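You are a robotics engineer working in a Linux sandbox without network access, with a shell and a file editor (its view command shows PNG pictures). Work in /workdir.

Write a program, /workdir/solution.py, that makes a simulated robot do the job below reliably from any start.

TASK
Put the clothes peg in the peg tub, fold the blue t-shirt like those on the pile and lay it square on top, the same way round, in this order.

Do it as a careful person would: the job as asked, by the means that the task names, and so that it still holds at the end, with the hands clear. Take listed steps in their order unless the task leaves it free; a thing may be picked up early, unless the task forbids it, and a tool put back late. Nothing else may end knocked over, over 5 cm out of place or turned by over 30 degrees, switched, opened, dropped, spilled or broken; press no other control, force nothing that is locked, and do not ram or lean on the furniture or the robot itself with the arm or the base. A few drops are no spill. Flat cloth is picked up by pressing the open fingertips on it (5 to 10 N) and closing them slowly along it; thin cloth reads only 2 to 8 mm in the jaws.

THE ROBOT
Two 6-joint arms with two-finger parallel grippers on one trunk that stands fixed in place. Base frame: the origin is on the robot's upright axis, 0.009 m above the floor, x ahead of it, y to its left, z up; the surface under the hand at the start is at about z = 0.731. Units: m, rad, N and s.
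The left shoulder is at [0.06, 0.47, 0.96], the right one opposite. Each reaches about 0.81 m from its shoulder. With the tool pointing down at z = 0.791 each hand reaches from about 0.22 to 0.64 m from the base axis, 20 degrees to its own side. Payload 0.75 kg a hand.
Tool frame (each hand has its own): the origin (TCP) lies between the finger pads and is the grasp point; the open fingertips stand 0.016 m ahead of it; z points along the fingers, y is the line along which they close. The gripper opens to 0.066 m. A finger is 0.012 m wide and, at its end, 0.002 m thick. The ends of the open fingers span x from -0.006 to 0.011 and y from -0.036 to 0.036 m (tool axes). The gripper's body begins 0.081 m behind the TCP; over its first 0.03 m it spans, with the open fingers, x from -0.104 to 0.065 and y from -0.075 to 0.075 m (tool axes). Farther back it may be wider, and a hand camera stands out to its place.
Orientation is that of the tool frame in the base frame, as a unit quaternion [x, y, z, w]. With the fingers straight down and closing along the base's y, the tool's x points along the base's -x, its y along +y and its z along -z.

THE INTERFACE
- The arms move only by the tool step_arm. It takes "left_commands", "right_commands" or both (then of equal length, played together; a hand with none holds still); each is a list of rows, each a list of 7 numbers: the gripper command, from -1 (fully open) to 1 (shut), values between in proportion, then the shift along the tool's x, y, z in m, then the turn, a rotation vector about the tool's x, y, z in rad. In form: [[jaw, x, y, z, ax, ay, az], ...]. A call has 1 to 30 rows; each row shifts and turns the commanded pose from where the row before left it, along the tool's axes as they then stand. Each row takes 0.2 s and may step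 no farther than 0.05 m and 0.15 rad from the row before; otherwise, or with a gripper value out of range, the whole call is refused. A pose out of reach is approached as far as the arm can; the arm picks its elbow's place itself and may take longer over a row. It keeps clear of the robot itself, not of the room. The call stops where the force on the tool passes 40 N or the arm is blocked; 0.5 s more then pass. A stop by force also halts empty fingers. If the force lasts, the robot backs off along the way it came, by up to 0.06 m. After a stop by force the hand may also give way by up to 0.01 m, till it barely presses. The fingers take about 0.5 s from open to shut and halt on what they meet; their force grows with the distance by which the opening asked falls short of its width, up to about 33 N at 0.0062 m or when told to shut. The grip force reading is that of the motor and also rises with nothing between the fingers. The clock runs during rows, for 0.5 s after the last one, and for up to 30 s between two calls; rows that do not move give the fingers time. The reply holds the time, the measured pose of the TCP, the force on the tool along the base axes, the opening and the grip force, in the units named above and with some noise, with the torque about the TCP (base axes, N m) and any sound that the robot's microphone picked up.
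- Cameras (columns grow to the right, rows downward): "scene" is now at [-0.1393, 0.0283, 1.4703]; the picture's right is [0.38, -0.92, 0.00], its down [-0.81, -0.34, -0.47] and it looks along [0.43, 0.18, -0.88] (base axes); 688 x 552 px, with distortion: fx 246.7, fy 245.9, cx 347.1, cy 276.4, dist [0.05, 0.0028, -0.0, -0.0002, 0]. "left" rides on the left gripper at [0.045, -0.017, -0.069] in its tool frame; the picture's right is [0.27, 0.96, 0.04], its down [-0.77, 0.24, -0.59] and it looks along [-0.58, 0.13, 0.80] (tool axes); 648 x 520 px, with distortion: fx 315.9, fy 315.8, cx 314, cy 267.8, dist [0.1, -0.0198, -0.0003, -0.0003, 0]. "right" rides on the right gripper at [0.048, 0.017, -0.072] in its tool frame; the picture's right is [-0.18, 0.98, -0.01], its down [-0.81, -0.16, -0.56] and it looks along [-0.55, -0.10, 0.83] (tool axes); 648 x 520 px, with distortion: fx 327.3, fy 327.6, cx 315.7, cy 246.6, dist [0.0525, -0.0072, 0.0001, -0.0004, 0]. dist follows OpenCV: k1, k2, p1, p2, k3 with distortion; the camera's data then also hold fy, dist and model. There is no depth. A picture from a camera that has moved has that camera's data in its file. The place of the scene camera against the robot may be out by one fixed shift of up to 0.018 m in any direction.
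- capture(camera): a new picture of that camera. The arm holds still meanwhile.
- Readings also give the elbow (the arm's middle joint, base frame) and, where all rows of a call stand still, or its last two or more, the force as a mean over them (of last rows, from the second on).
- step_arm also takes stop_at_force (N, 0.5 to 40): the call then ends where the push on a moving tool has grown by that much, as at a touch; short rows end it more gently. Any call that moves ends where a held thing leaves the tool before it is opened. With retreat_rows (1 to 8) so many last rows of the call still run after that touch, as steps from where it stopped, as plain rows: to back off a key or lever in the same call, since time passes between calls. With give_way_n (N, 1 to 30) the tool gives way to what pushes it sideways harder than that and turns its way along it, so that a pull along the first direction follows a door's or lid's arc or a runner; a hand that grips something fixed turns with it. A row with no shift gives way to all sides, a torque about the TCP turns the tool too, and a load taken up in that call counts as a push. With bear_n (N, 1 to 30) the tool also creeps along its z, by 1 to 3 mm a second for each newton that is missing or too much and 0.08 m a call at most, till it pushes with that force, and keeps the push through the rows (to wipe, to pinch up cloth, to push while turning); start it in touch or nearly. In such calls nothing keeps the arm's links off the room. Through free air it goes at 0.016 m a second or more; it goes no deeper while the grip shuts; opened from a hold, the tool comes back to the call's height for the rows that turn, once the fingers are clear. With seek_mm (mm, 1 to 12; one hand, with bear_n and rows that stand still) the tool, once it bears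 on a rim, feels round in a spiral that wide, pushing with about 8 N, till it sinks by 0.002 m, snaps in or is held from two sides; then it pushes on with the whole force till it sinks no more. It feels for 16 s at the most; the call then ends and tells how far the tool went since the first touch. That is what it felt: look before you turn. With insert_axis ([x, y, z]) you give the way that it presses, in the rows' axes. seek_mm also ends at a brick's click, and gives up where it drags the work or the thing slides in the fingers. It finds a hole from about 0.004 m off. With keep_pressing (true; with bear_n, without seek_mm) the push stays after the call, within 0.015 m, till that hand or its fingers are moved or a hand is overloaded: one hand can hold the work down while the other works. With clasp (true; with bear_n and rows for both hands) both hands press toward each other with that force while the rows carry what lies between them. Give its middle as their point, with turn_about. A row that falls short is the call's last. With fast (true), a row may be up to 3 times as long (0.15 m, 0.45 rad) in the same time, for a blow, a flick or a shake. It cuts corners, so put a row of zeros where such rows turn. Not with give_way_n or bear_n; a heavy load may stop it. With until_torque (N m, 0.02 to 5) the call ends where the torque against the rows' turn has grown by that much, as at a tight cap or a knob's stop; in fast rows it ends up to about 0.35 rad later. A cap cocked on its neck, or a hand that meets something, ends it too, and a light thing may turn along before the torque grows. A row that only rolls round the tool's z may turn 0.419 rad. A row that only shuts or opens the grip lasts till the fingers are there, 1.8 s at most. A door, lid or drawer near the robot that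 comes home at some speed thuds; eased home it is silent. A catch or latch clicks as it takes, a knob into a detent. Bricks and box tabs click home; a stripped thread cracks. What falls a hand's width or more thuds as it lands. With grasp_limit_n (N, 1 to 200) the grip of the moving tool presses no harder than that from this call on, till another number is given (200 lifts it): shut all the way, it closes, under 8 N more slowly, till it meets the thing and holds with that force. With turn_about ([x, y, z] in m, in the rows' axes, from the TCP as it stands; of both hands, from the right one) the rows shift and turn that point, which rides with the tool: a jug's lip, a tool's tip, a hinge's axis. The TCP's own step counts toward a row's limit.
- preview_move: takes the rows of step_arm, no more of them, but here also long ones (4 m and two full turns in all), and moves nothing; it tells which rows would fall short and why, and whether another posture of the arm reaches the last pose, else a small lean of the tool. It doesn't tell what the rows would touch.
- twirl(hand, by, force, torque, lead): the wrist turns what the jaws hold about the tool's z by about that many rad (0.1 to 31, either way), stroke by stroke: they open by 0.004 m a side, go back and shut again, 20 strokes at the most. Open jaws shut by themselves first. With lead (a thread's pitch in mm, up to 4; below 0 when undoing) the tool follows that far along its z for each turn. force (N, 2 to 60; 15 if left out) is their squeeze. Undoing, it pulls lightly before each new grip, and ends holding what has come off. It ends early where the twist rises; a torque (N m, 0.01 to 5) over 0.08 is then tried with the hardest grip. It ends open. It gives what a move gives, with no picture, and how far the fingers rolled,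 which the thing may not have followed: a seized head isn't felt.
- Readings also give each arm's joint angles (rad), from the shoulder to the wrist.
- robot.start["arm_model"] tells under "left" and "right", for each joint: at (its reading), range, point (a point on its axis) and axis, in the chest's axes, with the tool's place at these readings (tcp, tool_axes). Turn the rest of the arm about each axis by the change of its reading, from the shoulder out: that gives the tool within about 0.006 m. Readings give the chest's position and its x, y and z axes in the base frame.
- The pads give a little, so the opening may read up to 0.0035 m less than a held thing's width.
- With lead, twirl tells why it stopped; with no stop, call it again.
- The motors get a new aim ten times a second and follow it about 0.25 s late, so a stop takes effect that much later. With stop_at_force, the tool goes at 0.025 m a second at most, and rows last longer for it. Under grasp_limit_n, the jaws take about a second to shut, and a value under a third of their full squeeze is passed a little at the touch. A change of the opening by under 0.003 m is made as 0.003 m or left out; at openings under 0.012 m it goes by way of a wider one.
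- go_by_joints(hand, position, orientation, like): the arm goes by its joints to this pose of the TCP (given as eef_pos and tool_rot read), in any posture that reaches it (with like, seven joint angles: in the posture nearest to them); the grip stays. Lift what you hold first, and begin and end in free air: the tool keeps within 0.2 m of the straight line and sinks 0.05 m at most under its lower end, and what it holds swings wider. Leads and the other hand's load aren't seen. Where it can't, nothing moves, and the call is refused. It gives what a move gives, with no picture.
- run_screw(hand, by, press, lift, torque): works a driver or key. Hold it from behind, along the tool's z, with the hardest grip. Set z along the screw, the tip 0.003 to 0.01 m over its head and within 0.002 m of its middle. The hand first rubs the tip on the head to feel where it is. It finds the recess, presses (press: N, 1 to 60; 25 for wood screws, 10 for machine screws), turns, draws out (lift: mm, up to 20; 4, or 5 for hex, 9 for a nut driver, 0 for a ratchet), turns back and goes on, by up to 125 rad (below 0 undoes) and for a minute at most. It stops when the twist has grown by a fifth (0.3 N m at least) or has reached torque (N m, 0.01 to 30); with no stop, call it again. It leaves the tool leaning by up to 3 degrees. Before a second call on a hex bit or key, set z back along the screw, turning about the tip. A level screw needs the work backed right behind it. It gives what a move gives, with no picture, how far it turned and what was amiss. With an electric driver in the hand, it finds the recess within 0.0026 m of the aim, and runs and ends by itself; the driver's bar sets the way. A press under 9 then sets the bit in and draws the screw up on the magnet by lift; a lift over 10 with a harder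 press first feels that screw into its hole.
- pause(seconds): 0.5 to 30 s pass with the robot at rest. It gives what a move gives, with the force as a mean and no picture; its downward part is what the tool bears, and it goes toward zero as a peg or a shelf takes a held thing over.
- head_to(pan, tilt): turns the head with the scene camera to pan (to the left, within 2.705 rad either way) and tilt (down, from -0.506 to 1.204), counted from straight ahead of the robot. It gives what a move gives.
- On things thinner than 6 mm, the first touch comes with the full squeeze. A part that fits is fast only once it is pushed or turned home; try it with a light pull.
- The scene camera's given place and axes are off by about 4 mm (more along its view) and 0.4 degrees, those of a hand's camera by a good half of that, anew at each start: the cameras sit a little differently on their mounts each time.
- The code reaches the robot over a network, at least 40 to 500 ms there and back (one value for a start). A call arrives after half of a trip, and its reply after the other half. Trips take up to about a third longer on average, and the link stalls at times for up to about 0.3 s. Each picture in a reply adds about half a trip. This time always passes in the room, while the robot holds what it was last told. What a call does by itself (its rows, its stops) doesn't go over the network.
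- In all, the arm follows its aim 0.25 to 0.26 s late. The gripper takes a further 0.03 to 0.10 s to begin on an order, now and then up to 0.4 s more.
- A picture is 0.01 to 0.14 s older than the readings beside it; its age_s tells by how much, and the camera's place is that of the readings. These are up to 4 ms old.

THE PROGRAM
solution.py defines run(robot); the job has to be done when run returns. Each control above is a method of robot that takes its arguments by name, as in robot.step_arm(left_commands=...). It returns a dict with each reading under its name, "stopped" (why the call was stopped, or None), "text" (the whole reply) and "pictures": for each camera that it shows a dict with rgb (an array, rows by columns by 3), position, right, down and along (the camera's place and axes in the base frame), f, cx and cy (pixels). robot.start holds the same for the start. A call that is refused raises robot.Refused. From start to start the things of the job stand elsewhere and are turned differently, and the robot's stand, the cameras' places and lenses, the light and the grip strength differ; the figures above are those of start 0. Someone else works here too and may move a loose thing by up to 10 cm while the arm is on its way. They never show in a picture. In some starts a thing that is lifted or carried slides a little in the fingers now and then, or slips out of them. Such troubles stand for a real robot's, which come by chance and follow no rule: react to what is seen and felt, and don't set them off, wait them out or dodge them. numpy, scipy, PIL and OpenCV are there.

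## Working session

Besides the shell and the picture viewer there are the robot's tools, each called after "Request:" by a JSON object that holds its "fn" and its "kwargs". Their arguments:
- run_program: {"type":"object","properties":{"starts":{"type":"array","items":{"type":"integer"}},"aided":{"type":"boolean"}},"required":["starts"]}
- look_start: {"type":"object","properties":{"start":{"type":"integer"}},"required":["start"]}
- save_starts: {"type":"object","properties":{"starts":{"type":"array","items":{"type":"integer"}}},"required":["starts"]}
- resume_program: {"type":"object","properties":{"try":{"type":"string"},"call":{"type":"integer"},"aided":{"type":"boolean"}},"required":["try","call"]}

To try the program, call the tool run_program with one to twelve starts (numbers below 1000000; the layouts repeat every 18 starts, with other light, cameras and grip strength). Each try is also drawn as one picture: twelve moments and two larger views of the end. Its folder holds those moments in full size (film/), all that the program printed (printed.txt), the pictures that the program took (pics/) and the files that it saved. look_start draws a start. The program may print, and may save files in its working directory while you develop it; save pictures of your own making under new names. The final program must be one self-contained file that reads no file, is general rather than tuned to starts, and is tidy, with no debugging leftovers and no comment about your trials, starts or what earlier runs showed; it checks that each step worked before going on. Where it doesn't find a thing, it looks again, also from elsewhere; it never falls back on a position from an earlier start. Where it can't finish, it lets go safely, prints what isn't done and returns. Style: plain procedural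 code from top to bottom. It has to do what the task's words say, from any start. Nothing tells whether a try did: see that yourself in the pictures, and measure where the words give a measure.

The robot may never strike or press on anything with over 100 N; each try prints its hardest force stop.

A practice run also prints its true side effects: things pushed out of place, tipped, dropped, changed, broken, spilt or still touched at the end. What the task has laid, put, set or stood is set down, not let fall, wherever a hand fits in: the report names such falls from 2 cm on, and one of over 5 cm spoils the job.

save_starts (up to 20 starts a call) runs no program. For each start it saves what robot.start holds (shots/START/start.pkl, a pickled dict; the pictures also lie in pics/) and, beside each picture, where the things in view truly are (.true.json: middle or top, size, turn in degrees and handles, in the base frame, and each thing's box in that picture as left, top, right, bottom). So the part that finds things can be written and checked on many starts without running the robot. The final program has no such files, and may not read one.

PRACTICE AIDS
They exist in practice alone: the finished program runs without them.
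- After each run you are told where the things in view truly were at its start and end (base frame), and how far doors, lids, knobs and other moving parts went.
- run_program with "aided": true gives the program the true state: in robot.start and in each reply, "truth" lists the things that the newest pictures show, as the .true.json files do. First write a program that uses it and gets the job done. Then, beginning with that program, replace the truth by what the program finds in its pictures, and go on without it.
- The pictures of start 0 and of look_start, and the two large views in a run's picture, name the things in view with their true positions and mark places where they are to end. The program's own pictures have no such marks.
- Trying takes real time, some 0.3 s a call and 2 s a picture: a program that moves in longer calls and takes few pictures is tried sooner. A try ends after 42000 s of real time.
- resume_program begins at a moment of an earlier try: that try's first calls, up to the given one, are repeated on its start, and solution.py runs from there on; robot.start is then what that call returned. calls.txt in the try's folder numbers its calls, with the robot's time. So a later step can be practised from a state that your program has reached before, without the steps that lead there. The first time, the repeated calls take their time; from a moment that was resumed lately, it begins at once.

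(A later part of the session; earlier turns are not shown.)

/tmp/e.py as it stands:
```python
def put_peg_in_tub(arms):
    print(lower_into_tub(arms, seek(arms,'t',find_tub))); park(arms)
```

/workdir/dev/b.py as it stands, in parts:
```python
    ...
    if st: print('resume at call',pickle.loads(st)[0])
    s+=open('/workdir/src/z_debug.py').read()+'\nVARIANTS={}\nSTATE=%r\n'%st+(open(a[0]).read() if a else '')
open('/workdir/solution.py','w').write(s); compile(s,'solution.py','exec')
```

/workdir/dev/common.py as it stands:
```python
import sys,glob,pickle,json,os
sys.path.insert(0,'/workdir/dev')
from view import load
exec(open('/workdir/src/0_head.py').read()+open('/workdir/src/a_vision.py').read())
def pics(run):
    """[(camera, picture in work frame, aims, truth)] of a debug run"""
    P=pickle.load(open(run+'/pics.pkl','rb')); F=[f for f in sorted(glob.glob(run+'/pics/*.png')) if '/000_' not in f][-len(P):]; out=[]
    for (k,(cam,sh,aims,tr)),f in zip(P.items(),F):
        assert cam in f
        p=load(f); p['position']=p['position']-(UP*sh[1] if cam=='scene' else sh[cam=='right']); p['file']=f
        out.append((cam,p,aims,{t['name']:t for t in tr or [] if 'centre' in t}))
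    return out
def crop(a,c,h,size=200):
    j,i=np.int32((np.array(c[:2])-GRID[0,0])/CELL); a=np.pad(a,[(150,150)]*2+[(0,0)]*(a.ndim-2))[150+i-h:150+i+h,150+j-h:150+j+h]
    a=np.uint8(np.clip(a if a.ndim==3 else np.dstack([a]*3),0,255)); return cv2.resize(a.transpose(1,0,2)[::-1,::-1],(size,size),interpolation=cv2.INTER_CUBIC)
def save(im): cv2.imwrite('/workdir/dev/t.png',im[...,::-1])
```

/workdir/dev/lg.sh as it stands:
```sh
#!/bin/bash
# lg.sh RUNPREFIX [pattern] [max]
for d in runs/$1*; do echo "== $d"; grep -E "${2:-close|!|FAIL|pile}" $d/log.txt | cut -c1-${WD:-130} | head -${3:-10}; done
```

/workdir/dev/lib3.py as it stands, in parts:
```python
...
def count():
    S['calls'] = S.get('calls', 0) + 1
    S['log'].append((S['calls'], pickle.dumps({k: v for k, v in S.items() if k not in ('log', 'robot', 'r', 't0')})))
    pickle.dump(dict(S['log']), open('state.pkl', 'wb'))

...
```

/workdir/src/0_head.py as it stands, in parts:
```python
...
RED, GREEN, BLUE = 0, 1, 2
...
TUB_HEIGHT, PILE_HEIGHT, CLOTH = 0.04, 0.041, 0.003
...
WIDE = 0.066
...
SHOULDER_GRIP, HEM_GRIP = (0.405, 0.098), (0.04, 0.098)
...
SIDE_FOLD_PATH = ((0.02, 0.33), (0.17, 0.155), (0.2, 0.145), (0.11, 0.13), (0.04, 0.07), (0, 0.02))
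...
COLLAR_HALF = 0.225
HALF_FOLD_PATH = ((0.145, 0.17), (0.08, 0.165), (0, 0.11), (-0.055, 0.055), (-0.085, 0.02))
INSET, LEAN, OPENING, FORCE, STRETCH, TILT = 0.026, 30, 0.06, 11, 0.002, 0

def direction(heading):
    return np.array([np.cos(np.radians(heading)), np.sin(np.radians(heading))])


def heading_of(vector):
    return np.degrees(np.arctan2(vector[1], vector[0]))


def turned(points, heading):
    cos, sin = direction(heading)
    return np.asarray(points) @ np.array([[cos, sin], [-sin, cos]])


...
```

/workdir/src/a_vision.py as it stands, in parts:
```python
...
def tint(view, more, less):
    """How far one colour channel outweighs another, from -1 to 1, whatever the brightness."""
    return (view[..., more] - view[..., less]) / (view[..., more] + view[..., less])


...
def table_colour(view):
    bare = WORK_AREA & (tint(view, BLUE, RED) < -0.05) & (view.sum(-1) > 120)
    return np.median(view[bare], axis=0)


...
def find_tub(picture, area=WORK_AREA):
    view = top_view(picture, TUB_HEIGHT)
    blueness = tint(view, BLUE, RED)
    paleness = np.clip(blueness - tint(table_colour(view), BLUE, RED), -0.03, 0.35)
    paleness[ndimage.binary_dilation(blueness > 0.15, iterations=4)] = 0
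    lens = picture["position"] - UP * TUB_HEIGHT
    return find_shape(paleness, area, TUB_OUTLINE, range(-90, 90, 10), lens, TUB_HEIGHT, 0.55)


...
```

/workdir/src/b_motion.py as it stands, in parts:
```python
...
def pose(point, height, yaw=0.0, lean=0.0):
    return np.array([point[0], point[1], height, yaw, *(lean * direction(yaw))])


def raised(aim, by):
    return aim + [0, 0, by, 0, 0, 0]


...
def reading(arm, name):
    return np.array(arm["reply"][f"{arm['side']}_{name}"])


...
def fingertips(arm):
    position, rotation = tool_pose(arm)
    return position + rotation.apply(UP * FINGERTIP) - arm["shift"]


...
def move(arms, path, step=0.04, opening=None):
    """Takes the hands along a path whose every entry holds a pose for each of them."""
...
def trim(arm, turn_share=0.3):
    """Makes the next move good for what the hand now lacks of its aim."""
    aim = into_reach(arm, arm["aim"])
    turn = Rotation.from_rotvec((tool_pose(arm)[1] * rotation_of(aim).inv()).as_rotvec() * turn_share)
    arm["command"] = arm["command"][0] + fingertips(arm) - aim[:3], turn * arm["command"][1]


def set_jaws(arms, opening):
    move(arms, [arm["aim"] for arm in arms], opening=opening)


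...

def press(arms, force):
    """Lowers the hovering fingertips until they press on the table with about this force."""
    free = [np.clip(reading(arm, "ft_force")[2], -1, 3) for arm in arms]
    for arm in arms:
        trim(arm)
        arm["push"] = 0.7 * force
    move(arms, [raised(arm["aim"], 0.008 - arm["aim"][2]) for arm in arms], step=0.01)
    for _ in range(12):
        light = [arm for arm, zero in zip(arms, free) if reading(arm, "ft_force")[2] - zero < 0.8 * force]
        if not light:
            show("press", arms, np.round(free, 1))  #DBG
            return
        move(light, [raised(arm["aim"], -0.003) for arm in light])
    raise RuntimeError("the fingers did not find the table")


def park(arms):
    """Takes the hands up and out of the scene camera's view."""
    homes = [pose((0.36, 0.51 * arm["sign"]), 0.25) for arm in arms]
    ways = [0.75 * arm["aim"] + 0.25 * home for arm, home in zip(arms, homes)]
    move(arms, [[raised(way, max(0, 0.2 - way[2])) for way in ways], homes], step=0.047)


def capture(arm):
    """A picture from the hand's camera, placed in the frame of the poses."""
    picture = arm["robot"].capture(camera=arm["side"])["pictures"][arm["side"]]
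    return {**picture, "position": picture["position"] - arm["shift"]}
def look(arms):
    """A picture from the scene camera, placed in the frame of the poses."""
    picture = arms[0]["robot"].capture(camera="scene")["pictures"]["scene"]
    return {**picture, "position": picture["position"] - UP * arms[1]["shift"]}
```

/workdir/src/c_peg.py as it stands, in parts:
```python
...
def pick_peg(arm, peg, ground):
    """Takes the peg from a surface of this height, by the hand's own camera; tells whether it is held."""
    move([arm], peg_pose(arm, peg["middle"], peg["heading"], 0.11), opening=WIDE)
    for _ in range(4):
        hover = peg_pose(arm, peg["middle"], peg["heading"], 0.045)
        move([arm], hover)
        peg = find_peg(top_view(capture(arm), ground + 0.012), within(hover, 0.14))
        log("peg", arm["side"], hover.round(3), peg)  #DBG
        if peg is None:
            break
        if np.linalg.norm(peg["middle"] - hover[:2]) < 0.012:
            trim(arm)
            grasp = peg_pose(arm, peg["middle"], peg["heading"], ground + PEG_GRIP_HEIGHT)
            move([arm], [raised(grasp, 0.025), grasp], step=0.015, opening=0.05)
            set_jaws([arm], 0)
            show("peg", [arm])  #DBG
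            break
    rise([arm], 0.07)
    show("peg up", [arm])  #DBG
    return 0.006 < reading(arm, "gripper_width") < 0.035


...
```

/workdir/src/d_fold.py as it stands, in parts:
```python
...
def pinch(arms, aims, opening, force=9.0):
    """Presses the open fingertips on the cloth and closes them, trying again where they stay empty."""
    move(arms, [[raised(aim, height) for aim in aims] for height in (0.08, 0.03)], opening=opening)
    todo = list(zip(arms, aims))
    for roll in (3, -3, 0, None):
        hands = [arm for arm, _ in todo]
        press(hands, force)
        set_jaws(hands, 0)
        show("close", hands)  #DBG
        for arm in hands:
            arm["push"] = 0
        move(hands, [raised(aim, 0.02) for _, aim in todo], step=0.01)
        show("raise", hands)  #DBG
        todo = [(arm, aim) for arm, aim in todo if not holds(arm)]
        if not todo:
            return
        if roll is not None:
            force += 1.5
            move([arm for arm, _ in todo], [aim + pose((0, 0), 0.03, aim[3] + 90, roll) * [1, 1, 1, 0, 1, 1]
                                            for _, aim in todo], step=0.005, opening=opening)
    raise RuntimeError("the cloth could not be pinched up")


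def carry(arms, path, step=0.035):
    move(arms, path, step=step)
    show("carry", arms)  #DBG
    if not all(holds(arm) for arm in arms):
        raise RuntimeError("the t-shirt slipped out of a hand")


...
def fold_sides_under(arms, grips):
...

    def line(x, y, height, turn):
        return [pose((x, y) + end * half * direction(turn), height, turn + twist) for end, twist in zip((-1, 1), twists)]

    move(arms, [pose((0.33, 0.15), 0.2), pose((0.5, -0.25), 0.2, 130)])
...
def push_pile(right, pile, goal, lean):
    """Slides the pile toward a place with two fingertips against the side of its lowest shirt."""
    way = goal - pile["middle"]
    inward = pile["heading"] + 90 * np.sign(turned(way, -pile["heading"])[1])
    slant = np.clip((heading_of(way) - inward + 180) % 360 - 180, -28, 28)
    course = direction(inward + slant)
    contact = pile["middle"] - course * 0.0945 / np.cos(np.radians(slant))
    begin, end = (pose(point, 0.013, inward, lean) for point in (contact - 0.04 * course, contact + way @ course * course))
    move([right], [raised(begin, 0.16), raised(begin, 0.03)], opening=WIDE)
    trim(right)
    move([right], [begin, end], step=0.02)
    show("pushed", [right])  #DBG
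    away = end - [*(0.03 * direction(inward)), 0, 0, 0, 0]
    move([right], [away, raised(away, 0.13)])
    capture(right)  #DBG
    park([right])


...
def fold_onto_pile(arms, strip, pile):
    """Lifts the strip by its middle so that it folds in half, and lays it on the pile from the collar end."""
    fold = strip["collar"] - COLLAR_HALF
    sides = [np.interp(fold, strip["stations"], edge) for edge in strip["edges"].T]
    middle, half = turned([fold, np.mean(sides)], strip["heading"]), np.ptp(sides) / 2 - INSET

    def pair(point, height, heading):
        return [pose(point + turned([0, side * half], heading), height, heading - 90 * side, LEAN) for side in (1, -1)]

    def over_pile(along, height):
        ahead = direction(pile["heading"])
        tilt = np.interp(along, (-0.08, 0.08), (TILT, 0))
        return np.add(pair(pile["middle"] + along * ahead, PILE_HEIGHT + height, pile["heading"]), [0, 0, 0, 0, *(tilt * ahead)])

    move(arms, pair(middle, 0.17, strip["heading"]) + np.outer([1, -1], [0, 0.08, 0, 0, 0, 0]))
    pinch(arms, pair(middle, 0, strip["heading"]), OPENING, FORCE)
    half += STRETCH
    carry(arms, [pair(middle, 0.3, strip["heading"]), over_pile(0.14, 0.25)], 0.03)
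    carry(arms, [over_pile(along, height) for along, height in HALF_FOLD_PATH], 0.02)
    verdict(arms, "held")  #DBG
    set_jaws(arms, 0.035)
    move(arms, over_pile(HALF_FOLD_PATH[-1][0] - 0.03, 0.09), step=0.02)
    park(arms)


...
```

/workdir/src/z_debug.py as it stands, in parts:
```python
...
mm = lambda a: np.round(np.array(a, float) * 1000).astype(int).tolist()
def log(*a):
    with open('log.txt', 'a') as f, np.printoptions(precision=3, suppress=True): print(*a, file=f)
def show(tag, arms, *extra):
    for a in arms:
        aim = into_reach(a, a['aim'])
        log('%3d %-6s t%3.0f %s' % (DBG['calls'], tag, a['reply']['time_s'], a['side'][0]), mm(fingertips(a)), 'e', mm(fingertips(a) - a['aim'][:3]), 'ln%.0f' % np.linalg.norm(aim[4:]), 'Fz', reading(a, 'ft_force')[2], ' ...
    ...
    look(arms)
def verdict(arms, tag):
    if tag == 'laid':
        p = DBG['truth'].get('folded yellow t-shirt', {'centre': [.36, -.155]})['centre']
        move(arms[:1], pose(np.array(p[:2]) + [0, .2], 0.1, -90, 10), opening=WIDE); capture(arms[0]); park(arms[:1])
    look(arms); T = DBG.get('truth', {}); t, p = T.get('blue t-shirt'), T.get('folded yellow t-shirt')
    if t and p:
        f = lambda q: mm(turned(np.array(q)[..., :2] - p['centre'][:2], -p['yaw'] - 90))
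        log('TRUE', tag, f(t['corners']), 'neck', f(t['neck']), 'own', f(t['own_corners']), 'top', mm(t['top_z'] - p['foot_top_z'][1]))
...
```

```bash
cd /workdir && python3 - <<'E'
import re
def sub(f,a,b):
    s=open(f).read(); assert s.count(a)==1,(f,a,s.count(a)); open(f,'w').write(s.replace(a,b))
s=open('src/b_motion.py').read()
i,j=s.index('def press('),s.index('def park(')
s=s[:i]+'''def press(arms, force):
    """Lowers the hovering hands, and rolls them, until both fingertips of each share about this force."""
    free = [(np.clip(reading(arm, "ft_force")[2], -1, 3), reading(arm, "moment")) for arm in arms]
    for arm in arms:
        trim(arm)
        arm["push"] = 0.7 * force
    move(arms, [raised(arm["aim"], 0.008 - arm["aim"][2]) for arm in arms], step=0.01)
    trace = {arm["side"]: [] for arm in arms}  #DBG
    for gain in np.linspace(3, 0, 16):
        steps = np.zeros((len(arms), 6))
        for arm, step, (free_force, free_moment) in zip(arms, steps, free):
            load, yaw = reading(arm, "ft_force")[2] - free_force, arm["aim"][3]
            uneven = (reading(arm, "moment") - free_moment)[:2] @ direction(yaw) / (max(load, 8) * arm["opening"] / 2)
            if load < 0.8 * force:
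                step[2] = -0.003 if load < 0.4 * force else -0.0015
            if load > 3 and abs(uneven) > 0.3:
                step[4:] = gain * np.clip(uneven, -1, 1) * direction(yaw + 90)
            if load > 3: trace[arm["side"]].append("%.0f/%.1f" % (load, uneven))  #DBG
        if not steps.any():
            for arm in arms: show("press", [arm], *trace[arm["side"]])  #DBG
            return
        move(arms, [arm["aim"] + step for arm, step in zip(arms, steps)])
    raise RuntimeError("the fingers did not find the table")


'''+s[j:]
open('src/b_motion.py','w').write(s)
sub('src/a_vision.py','''    paleness[ndimage.binary_dilation(blueness > 0.15, iterations=4)] = 0
''','''    paleness[ndimage.binary_dilation(blueness > 0.15, iterations=4)] = 0
    red = ndimage.binary_dilation(tint(view, RED, GREEN) > tint(table_colour(view), RED, GREEN) + 0.08, iterations=4)
    paleness[red] = ndimage.grey_closing(paleness, size=19)[red]
''')
sub('src/d_fold.py','''    begin, end = (pose(point, 0.013, inward, lean) for point in (contact - 0.04 * course, contact + way @ course * course))
    move([right], [raised(begin, 0.16), raised(begin, 0.03)], opening=WIDE)
    trim(right)
    move([right], [begin, end], step=0.02)
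    show("pushed", [right])  #DBG
    away = end - [*(0.03 * direction(inward)), 0, 0, 0, 0]
''','''    begin = pose(contact - 0.04 * course, 0.03, inward, lean)
    move([right], [raised(begin, 0.14), begin], opening=WIDE)
    press([right], 5)
    right["push"] = 0
    end = right["aim"] + [*((0.04 + way @ course) * course), 0.002, 0, 0, 0]
    move([right], end, step=0.02)
    show("pushed", [right])  #DBG
    away = end - [*(0.03 * direction(inward)), -0.01, 0, 0, 0]
''')
sub('src/d_fold.py','''    for roll in (3, -3, 0, None):
''','''    for _ in range(4):
''')
sub('src/d_fold.py','''        move(hands, [raised(aim, 0.02) for _, aim in todo], step=0.01)
''','''        move(hands, [raised(arm["aim"], 0.022) for arm in hands], step=0.01)
''')
sub('src/d_fold.py','''        if roll is not None:
            force += 1.5
            move([arm for arm, _ in todo], [aim + pose((0, 0), 0.03, aim[3] + 90, roll) * [1, 1, 1, 0, 1, 1]
                                            for _, aim in todo], step=0.005, opening=opening)
''','''        force += 1.5
        set_jaws([arm for arm, _ in todo], opening)
''')
sub('src/d_fold.py','''    def line(x, y, height, turn):
        return [pose((x, y) + end * half * direction(turn), height, turn + twist) for end, twist in zip((-1, 1), twists)]
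''','''    def line(x, y, height, turn):
        return [pose((x, y) + end * half * direction(turn), height + end * TAPER * (0.1 < height < 0.35 and turn == -180), turn + twist) for end, twist in zip((-1, 1), twists)]
''')
sub('src/d_fold.py','''    carry(arms, [pair(middle, 0.3, strip["heading"]), over_pile(0.14, 0.25)], 0.03)
''','''    carry(arms, [pair(middle, 0.3, strip["heading"]), over_pile(0.14, 0.25)], 0.03)
    hang(arms)  #DBG
''')
sub('src/d_fold.py','''        tilt = np.interp(along, (-0.08, 0.08), (TILT, 0))
        return np.add(pair(pile["middle"] + along * ahead, PILE_HEIGHT + height, pile["heading"]), [0, 0, 0, 0, *(tilt * ahead)])
''','''        return pair(pile["middle"] + along * ahead, PILE_HEIGHT + height, pile["heading"])
''')
sub('src/0_head.py','STRETCH, TILT = 0.026, 30, 0.06, 11, 0.002, 0','STRETCH, TAPER = 0.026, 30, 0.06, 11, 0.002, 0')
sub('src/0_head.py','((0.145, 0.17), (0.08, 0.165), (0, 0.11), (-0.055, 0.055), (-0.085, 0.02))','((0.145, 0.175), (0.08, 0.168), (0, 0.115), (-0.062, 0.055), (-0.097, 0.02))')
sub('src/z_debug.py','def verdict(','''def hang(arms):
    look(arms); t = DBG.get('truth', {}).get('blue t-shirt')
    if t:
        a, b = [fingertips(a) + a['shift'] for a in arms]; c, h = (a + b) / 2, heading_of(a - b) - 90
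        f = lambda q: mm(np.concatenate([turned((np.array(q) - c)[..., :2], -h), (np.array(q) - c)[..., 2:]], -1))
        log('HANG', f(t['corners']), 'own', f(t['own_corners']))
def verdict(''')
E
cat > /tmp/x.py <<'E'
N=dict(SHOULDER_GRIP=(0.405,0.088),HEM_GRIP=(0.04,0.094),SIDE_FOLD_PATH=((0.02,0.33),(0.17,0.148),(0.2,0.136),(0.11,0.125),(0.04,0.07),(0,0.02)),TAPER=0.006)
A=dict(INSET=0.045,LEAN=42); B=dict(INSET=0.055,LEAN=48)
VARIANTS={200:{},204:A,205:B,210:N,198:{**N,**A},199:{**N,'INSET':0.04,'LEAN':42,'STRETCH':-0.004},202:{**A,'OPENING':0.045},206:{**N,'INSET':0.015}}
E
cat /tmp/e.py /tmp/x.py > /tmp/y.py; python3 dev/b.py /tmp/y.py; python3 dev/dry.py runs/019_start121 | tail -3; python3 dev/b.py /tmp/x.py
cat > /tmp/t.py <<'E'
exec(open('/workdir/dev/common.py').read())
for run in sorted(glob.glob('/workdir/runs/02[01]*')):
    o=[]
    for cam,p,aims,T in pics(run)[:14]:
        if cam=='scene' and p['along'][2]<-.3:
            t=find_tub(p); o.append(None if t is None else round(t['match'],2))
    print(run[-3:],o)
E
python3 /tmp/t.py
```

```text
mark laid 81 t 125.10000000000004 wall 4
end wall 4

180 [0.9, 0.9, 0.9, 0.9, 0.9, 0.9, 0.88, 0.88]
182 [0.91, 0.91, 0.91, 0.91, 0.91, 0.91, 0.91]
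191 [0.91, 0.91, 0.91, 0.91, 0.91, 0.91, 0.9]
194 [0.88, 0.88, 0.88, 0.88, 0.88, 0.88, 0.85, 0.85]
181 [0.91, 0.91, 0.91, 0.91, 0.9, 0.89, 0.89, 0.89]
184 [0.93, 0.93, 0.93, 0.94, 0.93, 0.93]
186 [0.91, 0.91, 0.91, 0.91, 0.91, 0.91, 0.9, 0.9]
187 [0.93, 0.93, 0.93, 0.93, 0.93, 0.91, 0.91, 0.91, 0.91]
188 [0.86, 0.86, 0.85, 0.85, 0.85, 0.79, 0.81, 0.82, 0.79]
189 [0.93, 0.93, 0.93, 0.93, 0.93, 0.92, 0.92, 0.93, 0.92]
190 [0.9, 0.9, 0.9, 0.9, 0.89, 0.88, 0.88, 0.88]
192 [0.86, 0.86, 0.86, 0.86, 0.85, 0.79, 0.8, 0.8, 0.81]
```

Request:
{"fn": "run_program", "kwargs": {"starts": [200,204,205,210,198,199,202,206], "aided": true}}

```text
start 200: the program ran to its end; ended at 312 s after 169 calls; force stops 0; side effects: none; picture: runs/022_start200/film.png
truly, at the start (base frame, m): clothes peg middle [0.546, -0.133, 0.743], turned 3.0 degrees; peg tub top [0.541, 0.366, 0.739], turned -102.0 degrees; blue t-shirt middle [0.437, 0.065, 0.737], its own corners (two of the hem, then the upper outer ends) [[0.673, -0.096, 0.737], [0.666, 0.237, 0.737], [0.318, 0.315, 0.738], [0.328, -0.189, 0.738]], the middle of its top edge [0.235, 0.061, 0.737], 100% lying open; folded yellow t-shirt middle [0.37, -0.349, 0.766], turned -97.0 degrees; folded white t-shirt middle [0.368, -0.351, 0.745], turned -100.0 degrees; shaker cap middle [0.246, 0.43, 0.745], turned -131.0 degrees; oil bottle middle [0.385, 0.476, 0.79], turned -104.0 degrees; peg tub middle [0.541, 0.366, 0.754], turned -102.0 degrees; vinegar bottle middle [0.465, 0.481, 0.79], turned -73.0 degrees
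truly, at the end (base frame, m): blue t-shirt middle [0.338, -0.339, 0.788], its own corners (two of the hem, then the upper outer ends) [[0.437, -0.262, 0.791], [0.429, -0.379, 0.785], [0.405, -0.323, 0.782], [0.399, -0.36, 0.791]], the middle of its top edge [0.453, -0.345, 0.778], 30% lying open; folded yellow t-shirt middle [0.371, -0.342, 0.766], turned -92.0 degrees; folded white t-shirt middle [0.372, -0.336, 0.745], turned -92.0 degrees

start 204: the program ran to its end; ended at 235 s after 164 calls; force stops 0; side effects: none; picture: runs/022_start204/film.png
truly, at the start (base frame, m): clothes peg middle [0.554, -0.206, 0.743], turned 8.0 degrees; peg tub top [0.588, 0.268, 0.738], turned -111.0 degrees; blue t-shirt middle [0.446, 0.02, 0.736], its own corners (two of the hem, then the upper outer ends) [[0.664, -0.163, 0.736], [0.689, 0.169, 0.736], [0.351, 0.281, 0.737], [0.312, -0.222, 0.737]], the middle of its top edge [0.243, 0.036, 0.736], 100% lying open; oil bottle middle [0.404, 0.397, 0.788], turned -90.0 degrees; vinegar bottle middle [0.507, 0.378, 0.788], turned -96.0 degrees; peg tub middle [0.588, 0.268, 0.754], turned -111.0 degrees; shaker cap middle [0.282, 0.401, 0.744], turned -75.0 degrees; red cap middle [0.531, 0.445, 0.745], turned -39.0 degrees; shaker cap middle [0.3, 0.518, 0.744], turned -109.0 degrees
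truly, at the end (base frame, m): blue t-shirt middle [0.344, -0.365, 0.787], its own corners (two of the hem, then the upper outer ends) [[0.457, -0.342, 0.785], [0.418, -0.43, 0.784], [0.436, -0.384, 0.782], [0.363, -0.404, 0.791]], the middle of its top edge [0.456, -0.358, 0.783], 29% lying open; folded yellow t-shirt middle [0.361, -0.354, 0.765], turned -98.0 degrees; folded white t-shirt middle [0.361, -0.353, 0.744], turned -98.0 degrees

start 205: the program ran to its end; ended at 248 s after 172 calls; force stops 0; side effects: none; picture: runs/022_start205/film.png
truly, at the start (base frame, m): clothes peg middle [0.531, -0.105, 0.747], turned -3.0 degrees; peg tub top [0.492, 0.349, 0.743], turned -72.0 degrees; blue t-shirt middle [0.413, 0.095, 0.741], its own corners (two of the hem, then the upper outer ends) [[0.656, -0.054, 0.74], [0.632, 0.278, 0.741], [0.28, 0.339, 0.742], [0.317, -0.165, 0.742]], the middle of its top edge [0.211, 0.081, 0.74], 100% lying open; peg tub middle [0.492, 0.349, 0.758], turned -72.0 degrees; oil bottle middle [0.292, 0.474, 0.795], turned -75.0 degrees; vinegar bottle middle [0.393, 0.504, 0.795], turned -79.0 degrees; shaker cap middle [0.236, 0.525, 0.749], turned -75.0 degrees; folded yellow t-shirt middle [0.49, -0.296, 0.77], turned -76.0 degrees; red cap middle [0.494, 0.567, 0.75], turned -41.0 degrees; folded white t-shirt middle [0.489, -0.287, 0.749], turned -79.0 degrees; cruet stand middle [0.329, 0.63, 0.814], turned -76.0 degrees
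truly, at the end (base frame, m): blue t-shirt middle [0.484, -0.294, 0.794], its own corners (two of the hem, then the upper outer ends) [[0.527, -0.177, 0.786], [0.582, -0.362, 0.782], [0.614, -0.345, 0.784], [0.528, -0.287, 0.803]], the middle of its top edge [0.576, -0.251, 0.783], 30% lying open; folded yellow t-shirt middle [0.493, -0.301, 0.77], turned -79.0 degrees; folded white t-shirt middle [0.494, -0.277, 0.749], turned -77.0 degrees

start 210: the program ran to its end; ended at 269 s after 151 calls; force stops 0; side effects: none; picture: runs/022_start210/film.png
truly, at the start (base frame, m): clothes peg middle [0.462, -0.138, 0.746], turned 12.0 degrees; peg tub top [0.472, 0.372, 0.742], turned -57.0 degrees; blue t-shirt middle [0.41, 0.064, 0.74], its own corners (two of the hem, then the upper outer ends) [[0.65, -0.091, 0.74], [0.634, 0.242, 0.74], [0.284, 0.311, 0.741], [0.308, -0.193, 0.741]], the middle of its top edge [0.208, 0.055, 0.74], 100% lying open; peg tub middle [0.472, 0.372, 0.759], turned -57.0 degrees; vinegar bottle middle [0.427, 0.47, 0.788], turned -69.0 degrees; oil bottle middle [0.323, 0.46, 0.788], turned -103.0 degrees; folded yellow t-shirt middle [0.421, -0.323, 0.769], turned -84.0 degrees; folded white t-shirt middle [0.421, -0.318, 0.748], turned -87.0 degrees; red cap middle [0.464, 0.592, 0.748], turned -126.0 degrees
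truly, at the end (base frame, m): blue t-shirt middle [0.409, -0.334, 0.792], its own corners (two of the hem, then the upper outer ends) [[0.488, -0.246, 0.791], [0.508, -0.349, 0.784], [0.491, -0.311, 0.787], [0.469, -0.334, 0.799]], the middle of its top edge [0.515, -0.29, 0.781], 29% lying open; folded yellow t-shirt middle [0.423, -0.331, 0.769], turned -79.0 degrees; folded white t-shirt middle [0.424, -0.315, 0.748], turned -77.0 degrees

start 198: the program ran to its end; ended at 282 s after 168 calls; force stops 0; side effects: none; picture: runs/022_start198/film.png
truly, at the start (base frame, m): clothes peg middle [0.473, -0.148, 0.739], turned -20.0 degrees; peg tub top [0.525, 0.372, 0.735], turned -113.0 degrees; blue t-shirt middle [0.422, 0.097, 0.734], its own corners (two of the hem, then the upper outer ends) [[0.66, -0.057, 0.733], [0.641, 0.274, 0.733], [0.289, 0.337, 0.733], [0.39, -0.059, 0.757]], the middle of its top edge [0.221, 0.079, 0.733], 100% lying open; peg tub middle [0.525, 0.372, 0.752], turned -113.0 degrees; vinegar bottle middle [0.403, 0.491, 0.787], turned -99.0 degrees; oil bottle middle [0.29, 0.473, 0.787], turned -74.0 degrees; red cap middle [0.48, 0.6, 0.742], turned -106.0 degrees; folded yellow t-shirt middle [0.413, -0.313, 0.762], turned -79.0 degrees; folded white t-shirt middle [0.412, -0.306, 0.741], turned -82.0 degrees; shaker cap middle [0.227, 0.518, 0.741], turned -61.0 degrees; cruet stand middle [0.343, 0.656, 0.806], turned -89.0 degrees
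truly, at the end (base frame, m): blue t-shirt middle [0.389, -0.321, 0.784], its own corners (two of the hem, then the upper outer ends) [[0.47, -0.216, 0.78], [0.471, -0.357, 0.784], [0.473, -0.333, 0.783], [0.446, -0.342, 0.787]], the middle of its top edge [0.505, -0.299, 0.774], 31% lying open; folded yellow t-shirt middle [0.406, -0.308, 0.762], turned -80.0 degrees; folded white t-shirt middle [0.407, -0.3, 0.741], turned -80.0 degrees

start 199: the program ran to its end; ended at 107 s after 66 calls; force stops 0; side effects: none; picture: runs/022_start199/film.png
truly, at the start (base frame, m): clothes peg middle [0.644, -0.111, 0.742], turned 12.0 degrees; peg tub top [0.457, 0.377, 0.737], turned -50.0 degrees; blue t-shirt middle [0.414, 0.082, 0.736], its own corners (two of the hem, then the upper outer ends) [[0.658, -0.051, 0.735], [0.618, 0.278, 0.735], [0.378, 0.163, 0.748], [0.321, -0.174, 0.735]], the middle of its top edge [0.213, 0.07, 0.735], 95% lying open; peg tub middle [0.457, 0.377, 0.752], turned -50.0 degrees; folded yellow t-shirt middle [0.395, -0.312, 0.764], turned -77.0 degrees; oil bottle middle [0.283, 0.422, 0.786], turned -77.0 degrees; vinegar bottle middle [0.372, 0.475, 0.786], turned -89.0 degrees; folded white t-shirt middle [0.394, -0.304, 0.743], turned -79.0 degrees; red cap middle [0.425, 0.536, 0.744], turned -118.0 degrees; green cap middle [0.441, 0.643, 0.744], turned -104.0 degrees
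truly, at the end (base frame, m): clothes peg middle [0.451, 0.358, 0.762], turned -142.0 degrees; peg tub top [0.458, 0.376, 0.737], turned -50.0 degrees; blue t-shirt middle [0.413, 0.081, 0.736], its own corners (two of the hem, then the upper outer ends) [[0.65, -0.057, 0.735], [0.621, 0.272, 0.736], [0.379, 0.164, 0.748], [0.32, -0.172, 0.735]], the middle of its top edge [0.213, 0.071, 0.735], 96% lying open; folded yellow t-shirt middle [0.395, -0.312, 0.764], turned -77.0 degrees; folded white t-shirt middle [0.394, -0.304, 0.743], turned -79.0 degrees; peg tub middle [0.458, 0.376, 0.752], turned -50.0 degrees; oil bottle middle [0.283, 0.422, 0.786], turned -77.0 degrees
Not done: an arm could not go its way

start 202: the program ran to its end; ended at 230 s after 149 calls; force stops 0; side effects: none; picture: runs/022_start202/film.png
truly, at the start (base frame, m): clothes peg middle [0.592, -0.2, 0.746], turned -7.0 degrees; peg tub top [0.566, 0.3, 0.742], turned -87.0 degrees; blue t-shirt middle [0.417, 0.041, 0.741], its own corners (two of the hem, then the upper outer ends) [[0.644, -0.13, 0.74], [0.652, 0.202, 0.741], [0.308, 0.265, 0.746], [0.295, -0.207, 0.741]], the middle of its top edge [0.215, 0.048, 0.74], 100% lying open; vinegar bottle middle [0.375, 0.447, 0.788], turned -32.0 degrees; oil bottle middle [0.304, 0.463, 0.788], turned -53.0 degrees; shaker cap middle [0.25, 0.414, 0.747], turned -47.0 degrees; peg tub middle [0.566, 0.3, 0.758], turned -87.0 degrees; folded yellow t-shirt middle [0.379, -0.334, 0.77], turned -100.0 degrees; folded white t-shirt middle [0.378, -0.336, 0.748], turned -103.0 degrees; shaker cap middle [0.231, 0.499, 0.747], turned -134.0 degrees
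truly, at the end (base frame, m): blue t-shirt middle [0.352, -0.325, 0.793], its own corners (two of the hem, then the upper outer ends) [[0.45, -0.284, 0.782], [0.396, -0.402, 0.789], [0.428, -0.347, 0.785], [0.407, -0.366, 0.8]], the middle of its top edge [0.478, -0.332, 0.782], 32% lying open; folded yellow t-shirt middle [0.382, -0.323, 0.77], turned -95.0 degrees; folded white t-shirt middle [0.382, -0.322, 0.748], turned -95.0 degrees

start 206: the program ran to its end; ended at 200 s after 114 calls; force stops 1, the hardest at 40 N; side effects: none; picture: runs/022_start206/film.png
truly, at the start (base frame, m): clothes peg middle [0.557, -0.214, 0.743], turned 4.0 degrees; peg tub top [0.546, 0.357, 0.74], turned -119.0 degrees; blue t-shirt middle [0.423, 0.035, 0.739], its own corners (two of the hem, then the upper outer ends) [[0.647, -0.137, 0.737], [0.655, 0.195, 0.737], [0.308, 0.286, 0.738], [0.38, -0.118, 0.762]], the middle of its top edge [0.223, 0.033, 0.737], 98% lying open; oil bottle middle [0.353, 0.422, 0.786], turned -133.0 degrees; vinegar bottle middle [0.444, 0.428, 0.786], turned -67.0 degrees; peg tub middle [0.546, 0.357, 0.756], turned -119.0 degrees; shaker cap middle [0.234, 0.447, 0.744], turned -44.0 degrees; folded yellow t-shirt middle [0.329, -0.361, 0.767], turned -86.0 degrees; folded white t-shirt middle [0.33, -0.355, 0.745], turned -89.0 degrees; shaker cap middle [0.244, 0.534, 0.744], turned -78.0 degrees
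truly, at the end (base frame, m): clothes peg middle [0.552, 0.353, 0.747], turned 151.0 degrees; peg tub top [0.55, 0.355, 0.74], turned -120.0 degrees; blue t-shirt middle [0.441, 0.1, 0.744], its own corners (two of the hem, then the upper outer ends) [[0.235, 0.204, 0.737], [0.215, 0.069, 0.737], [0.535, 0.13, 0.737], [0.55, 0.057, 0.747]], the middle of its top edge [0.642, 0.102, 0.737], 57% lying open; folded white t-shirt middle [0.33, -0.349, 0.745], turned -88.0 degrees; folded yellow t-shirt middle [0.329, -0.352, 0.767], turned -85.0 degrees; oil bottle middle [0.353, 0.422, 0.786], turned -133.0 degrees; vinegar bottle middle [0.444, 0.428, 0.786], turned -67.0 degrees; cruet stand middle [0.407, 0.59, 0.803], turned -78.0 degrees; pepper shaker middle [0.259, 0.594, 0.761], turned -58.0 degrees; red cap middle [0.491, 0.47, 0.746], turned -111.0 degrees; green cap middle [0.524, 0.593, 0.746], turned -117.0 degrees; peg tub middle [0.55, 0.355, 0.756], turned -120.0 degrees; cruet leaflet middle [0.747, 0.667, 0.865], turned -92.0 degrees
Not done: an arm could not go its way
```

```bash
cd /workdir; WD=190 dev/lg.sh 022 'TRUE laid|HANG|^strip|FAILED|CRASH' 8; S=210 python3 dev/v.py 022
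```

```text
== runs/022_start198
strip 2 [215, 641] w [180, 176, 176, 180, 182, 180, 180, 178, 172] mid [86, 82, 81, 81, 81, 80, 81, 82, 84]
HANG [[-57, -90, -169], [35, -100, -170], [51, 83, -178], [-44, 87, -176]] own [[-7, 80, -186], [-10, -50, -182], [1, -26, -179], [4, -33, -146]]
TRUE laid [[-127, -80], [68, -128], [92, 86], [-104, 85]] neck [99, -9] own [[80, 81], [55, -60], [61, -36], [34, -40]] top 35
== runs/022_start199
FAILED an arm could not go its way
== runs/022_start200
strip -2 [213, 650] w [158, 167, 174, 180, 182, 182, 180, 174, 174] mid [113, 111, 112, 110, 109, 110, 112, 113, 117]
HANG [[41, -89, -164], [67, 70, -158], [-37, 99, -184], [-44, -87, -187]] own [[2, 80, -196], [-8, -40, -198], [-7, 17, -161], [11, -23, -145]]
TRUE laid [[55, -114], [56, 114], [-127, 88], [-128, -90]] neck [82, 0] own [[65, 95], [59, -35], [34, 20], [29, -17]] top 36
== runs/022_start202
strip -3 [199, 633] w [175, 168, 174, 179, 186, 186, 184, 184, 183] mid [124, 118, 117, 116, 116, 116, 119, 121, 125]
HANG [[66, -95, -205], [57, 80, -204], [-13, 77, -24], [-61, -96, -149]] own [[-2, 29, -211], [-17, -76, -173], [-28, -26, -195], [-4, -48, -162]]
TRUE laid [[69, -116], [87, 97], [-120, 92], [-145, -83]] neck [94, 1] own [[64, 47], [20, -78], [47, -20], [28, -39]] top 37
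== runs/022_start204
strip -1 [214, 641] w [176, 182, 182, 178, 178, 178, 180, 182, 180] mid [106, 108, 107, 106, 104, 105, 107, 107, 108]
HANG [[30, -87, -175], [83, 80, -144], [15, 88, 20], [-43, -97, -163]] own [[23, 32, -190], [-3, -35, -176], [15, 12, -173], [28, -32, -101]]
TRUE laid [[69, -125], [104, 64], [-94, 87], [-122, -89]] neck [95, 9] own [[94, 25], [67, -67], [78, -19], [9, -51]] top 39
== runs/022_start205
strip -3 [217, 653] w [167, 175, 172, 176, 182, 182, 183, 183, 182] mid [120, 118, 112, 109, 110, 111, 115, 119, 124]
HANG [[-72, -59, -231], [71, -76, -170], [45, 79, -151], [-53, 93, -195]] own [[-7, 78, -213], [-44, -63, -250], [-22, -72, -222], [20, -12, -154]]
TRUE laid [[-101, -63], [83, -118], [50, 129], [-130, 83]] neck [90, 35] own [[56, 120], [75, -77], [109, -65], [36, 8]] top 44
== runs/022_start206
FAILED an arm could not go its way
== runs/022_start210
strip 0 [218, 645] w [172, 168, 172, 176, 176, 176, 176, 176, 174] mid [97, 97, 93, 93, 93, 93, 95, 97, 102]
HANG [[-47, -87, -170], [27, -87, -162], [65, 69, -150], [-35, 74, -178]] own [[-15, 41, -185], [-15, -31, -182], [-3, 8, -168], [10, -20, -135]]
TRUE laid [[-108, -90], [83, -104], [66, 112], [-112, 79]] neck [98, 22] own [[80, 71], [80, -34], [71, 5], [45, -12]] top 37
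```

View /workdir/dev/t.png

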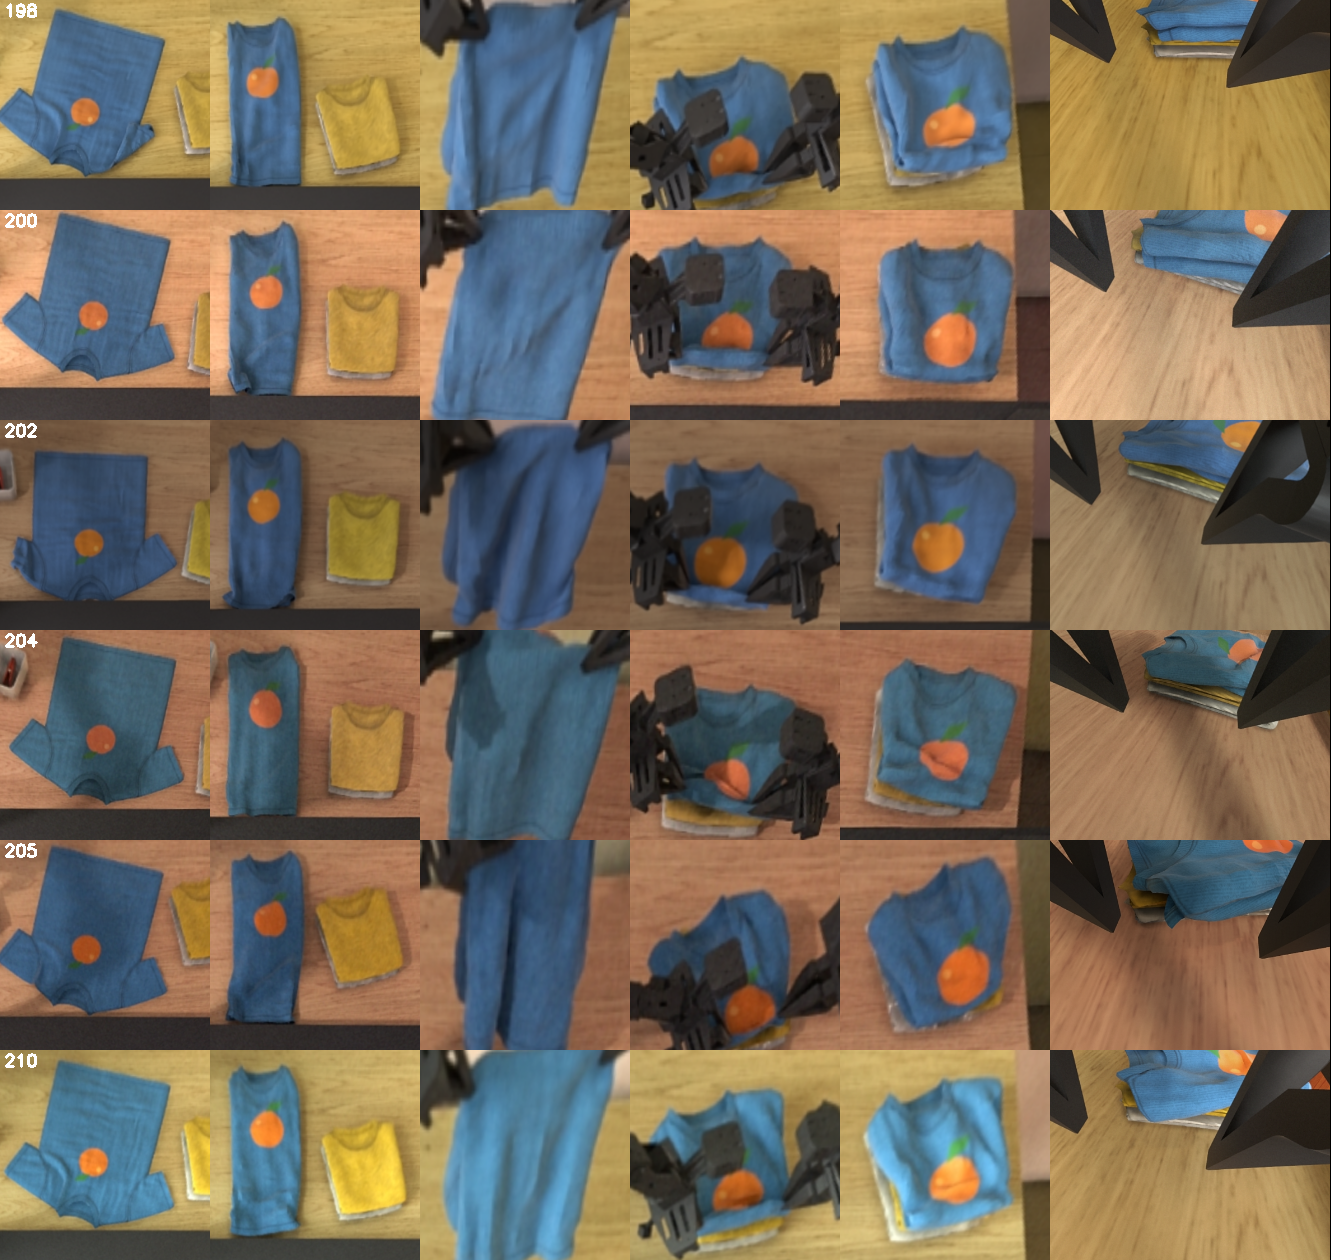

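```bash
cd /workdir && for r in 199 206; do echo == $r; tail -22 runs/022_start$r/log.txt | cut -c1-200 | grep -v "^ *[0-9]* ! .* l " | tail -12; done; grep -h press runs/022_start200/log.txt runs/022_start204/log.txt | cut -c1-170
```

```text
== 199
    ! 62 left hand short: row 17 (row 17: the arm would meet the other arm; short by 0.006 m and 0.052 rad)
 62 !      t102 r [338, -164, 103] e [39, -41, 0] ln12 Fz 4.1 mx-1.48 w 45.2
    ! 62 right hand short: row 17 (row 17: the arm would meet the other arm; short by 0.009 m and 0.035 rad)
 62 !      t102 r [338, -164, 103] e [39, -41, 0] ln12 Fz 4.1 mx-1.48 w 45.2
    ! 63 left hand short: row 1 (row 1: the arm would meet the other arm; short by 0.02 m and 0.07 rad)
 63 !      t103 r [338, -165, 103] e [52, -49, 6] ln13 Fz 0.5 mx-0.07 w 45.2
    ! 63 right hand short: row 1 (row 1: the arm would meet the other arm; short by 0.013 m and 0.0 rad)
 63 !      t103 r [338, -165, 103] e [52, -49, 6] ln13 Fz 0.5 mx-0.07 w 45.2
    ! 63 stopped in row 1 (left hand): the arm was blocked (hand on the other arm); the commanded pose is now the measured one
 63 !      t103 r [338, -165, 103] e [52, -49, 6] ln13 Fz 0.5 mx-0.07 w 45.2
FAILED an arm could not go its way
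end wall 326
== 206
 87 carry  t151 r [442, -183, 400] e [2, -2, 0] ln12 Fz -0.5 mx0.02 w 2.9
 88 carry  t155 l [614, 164, 379] e [1, -1, -1] ln40 Fz -0.7 mx0.05 w 3.5
 88 carry  t155 r [256, 162, 381] e [6, -3, 1] ln49 Fz -1.9 mx0.06 w 2.6
 89 carry  t159 l [611, -34, 132] e [-1, 1, 2] ln49 Fz 1.1 mx-0.01 w 3.5
 89 carry  t159 r [255, -38, 143] e [5, -3, 1] ln0 Fz -1.3 mx0.02 w 2.6
 90 carry  t162 l [615, 168, 21] e [3, 3, 1] ln12 Fz 0.6 mx0.01 w 3.5
 90 carry  t162 r [255, 165, 23] e [5, 0, 3] ln22 Fz 1.5 mx0.09 w 2.6
110 press  t194 r [291, -494, -1] e [1, 0, -3] ln25 Fz 21.5 mx-0.13 w 64.2 13/1.2 13/-1.0 6/1.2 12/-1.1 5/-0.7 20/1.3 14/1.2 17/-0.9 20/1.3 19/-1.0 20/0.1
    ! 111 stopped in row 3 (right hand): the force on the tool passed its limit at 40 N (the readings are from after the stop); the commanded pose is now the measured one
111 !      t196 r [294, -488, 0] e [-7, -50, -2] ln25 Fz -0.3 mx0.05 w 65.6
FAILED an arm could not go its way
end wall 1058
 11 press  t 18 r [392, 69, -2] e [-1, 1, -2] ln12 Fz 7.5 mx-0.06 w 66.0 4/0.4 6/0.4 3/-0.5 7/0.2
 19 press  t 33 l [393, 72, -2] e [-5, 2, -5] ln10 Fz 7.6 mx0.01 w 66.0 4/-0.0 6/-0.0
 68 press  t116 l [325, 158, 1] e [-2, 1, -3] ln1 Fz 9.2 mx-0.03 w 49.4 4/-0.3 4/-0.6 8/0.7 12/-1.1 14/1.1 6/-0.9 9/0.8 8/-0.7 8/0.1 8/-0.0 8/0.2
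 68 press  t116 r [580, -49, 6] e [2, -2, -1] ln25 Fz 6.4 mx0.06 w 50.2 8/1.1 8/-0.4 5/0.3 5/0.4 6/-0.2 6/-0.4 3/0.4 6/-0.2 6/-0.3 7/-0.4 7/-0.3 7/0.0
 88 press  t149 l [273, -37, 1] e [1, -2, 3] ln1 Fz 9.5 mx0.03 w 44.4 4/-0.2 5/-0.3 9/1.1 4/-0.5 7/0.5 7/-0.6 9/1.1 9/-0.9 6/0.2 7/0.8 10/-0.8 9/0.9 7/-0.5 9/-0.2
 88 press  t149 r [628, -115, 0] e [5, 1, 4] ln35 Fz 9.0 mx-0.01 w 45.1 4/-0.2 4/-0.5 4/-0.7 4/0.5 7/-0.1 7/-0.1 7/0.2 8/0.4 8/-0.7 7/0.2 8/0.6 9/0.1 9/-0.1 8/-0.1
117 press  t212 r [363, -475, 2] e [7, -2, 2] ln25 Fz 5.5 mx0.15 w 65.8 5/-0.4 12/1.3 12/-0.8 6/-0.8 6/1.3 4/-0.2 10/1.1 14/-0.9 12/-0.9 8/1.4 5/0.4 4/-0.6 4/-0.3 5/-0.5
131 press  t238 l [432, 159, 8] e [2, -2, 3] ln30 Fz 15.4 mx-0.07 w 59.5 12/0.8 6/-0.6 9/0.5 9/-0.4 8/0.2 14/0.2
131 press  t238 r [428, 29, 7] e [1, -1, 0] ln30 Fz 10.6 mx0.01 w 59.8 10/0.7 9/-0.9 7/0.7 10/-0.2 10/-0.2 10/-0.1
161 press  t297 r [380, -18, -1] e [1, 0, 5] ln8 Fz 7.4 mx0.20 w 65.8 8/-1.2 3/0.6 4/0.6 5/-1.1 5/0.8 4/-0.9 4/0.5 6/0.9 7/-1.2 7/-1.1 6/-0.8
  9 press  t 11 r [396, 23, -3] e [-1, -4, -2] ln10 Fz 6.4 mx-0.09 w 66.1 6/0.1
 19 press  t 24 l [398, 29, -5] e [-3, 2, -7] ln10 Fz 4.5 mx-0.06 w 65.8 3/-0.0 3/0.2 3/0.3 5/0.3 5/0.2
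 65 press  t 82 l [340, 122, 1] e [0, 1, -1] ln6 Fz 9.8 mx0.02 w 49.6 3/0.5 6/0.8 4/0.4 4/0.4 4/0.2 7/0.8 8/-0.6 8/0.5 13/-0.6 10/0.1
 65 press  t 82 r [569, -112, 3] e [-4, -4, -5] ln15 Fz 4.2 mx-0.04 w 50.4 5/0.1 5/-0.2 5/-0.1 5/0.1 5/-0.0 4/-0.1 6/0.2 5/-0.1 5/0.0 4/-0.0 5/0.0
 87 press  t108 l [266, -63, -4] e [3, -2, 2] ln6 Fz 8.9 mx-0.20 w 44.8 4/-0.1 5/0.2 8/0.9 3/-0.0 4/0.1 5/0.7 8/0.4 7/0.5 7/0.5 8/0.6 9/0.6 8/0.4 10/1.1 8/0.6 9/0.7
 87 press  t108 r [621, -131, 1] e [3, 2, 5] ln32 Fz 11.1 mx0.05 w 44.5 6/0.4 4/0.2 5/0.3 4/0.7 7/0.0 7/-0.2 9/0.6 8/0.4 7/0.1 9/0.2 10/-0.0 9/0.1 9/-0.0 10/0.2 10/-0.0
112 press  t152 r [346, -496, 5] e [-1, -1, -1] ln25 Fz 4.7 mx-0.08 w 66.1 3/-0.4 14/1.1 16/-0.8 7/-1.0 10/1.2 7/0.7 10/-0.9 8/1.2 10/-0.8 10/-1.0 6/0.9 5/0.3
126 press  t172 l [420, 139, 1] e [1, -2, -1] ln42 Fz 10.7 mx0.14 w 59.9 6/0.5 7/0.9 5/-0.6 9/-0.4 11/0.6 10/-0.2
126 press  t172 r [418, 55, 9] e [0, 1, 1] ln42 Fz 11.0 mx-0.09 w 59.6 11/-0.2 11/-0.3 10/0.2 11/0.2 10/0.3 10/0.2
156 press  t224 r [394, -23, 1] e [2, 4, 5] ln8 Fz 5.2 mx0.19 w 66.1 3/-0.4 6/-0.8 6/0.7 7/0.8 8/-1.4 7/-1.0 9/1.0 8/1.1 6/-1.3 6/-1.0 4/-0.7
```

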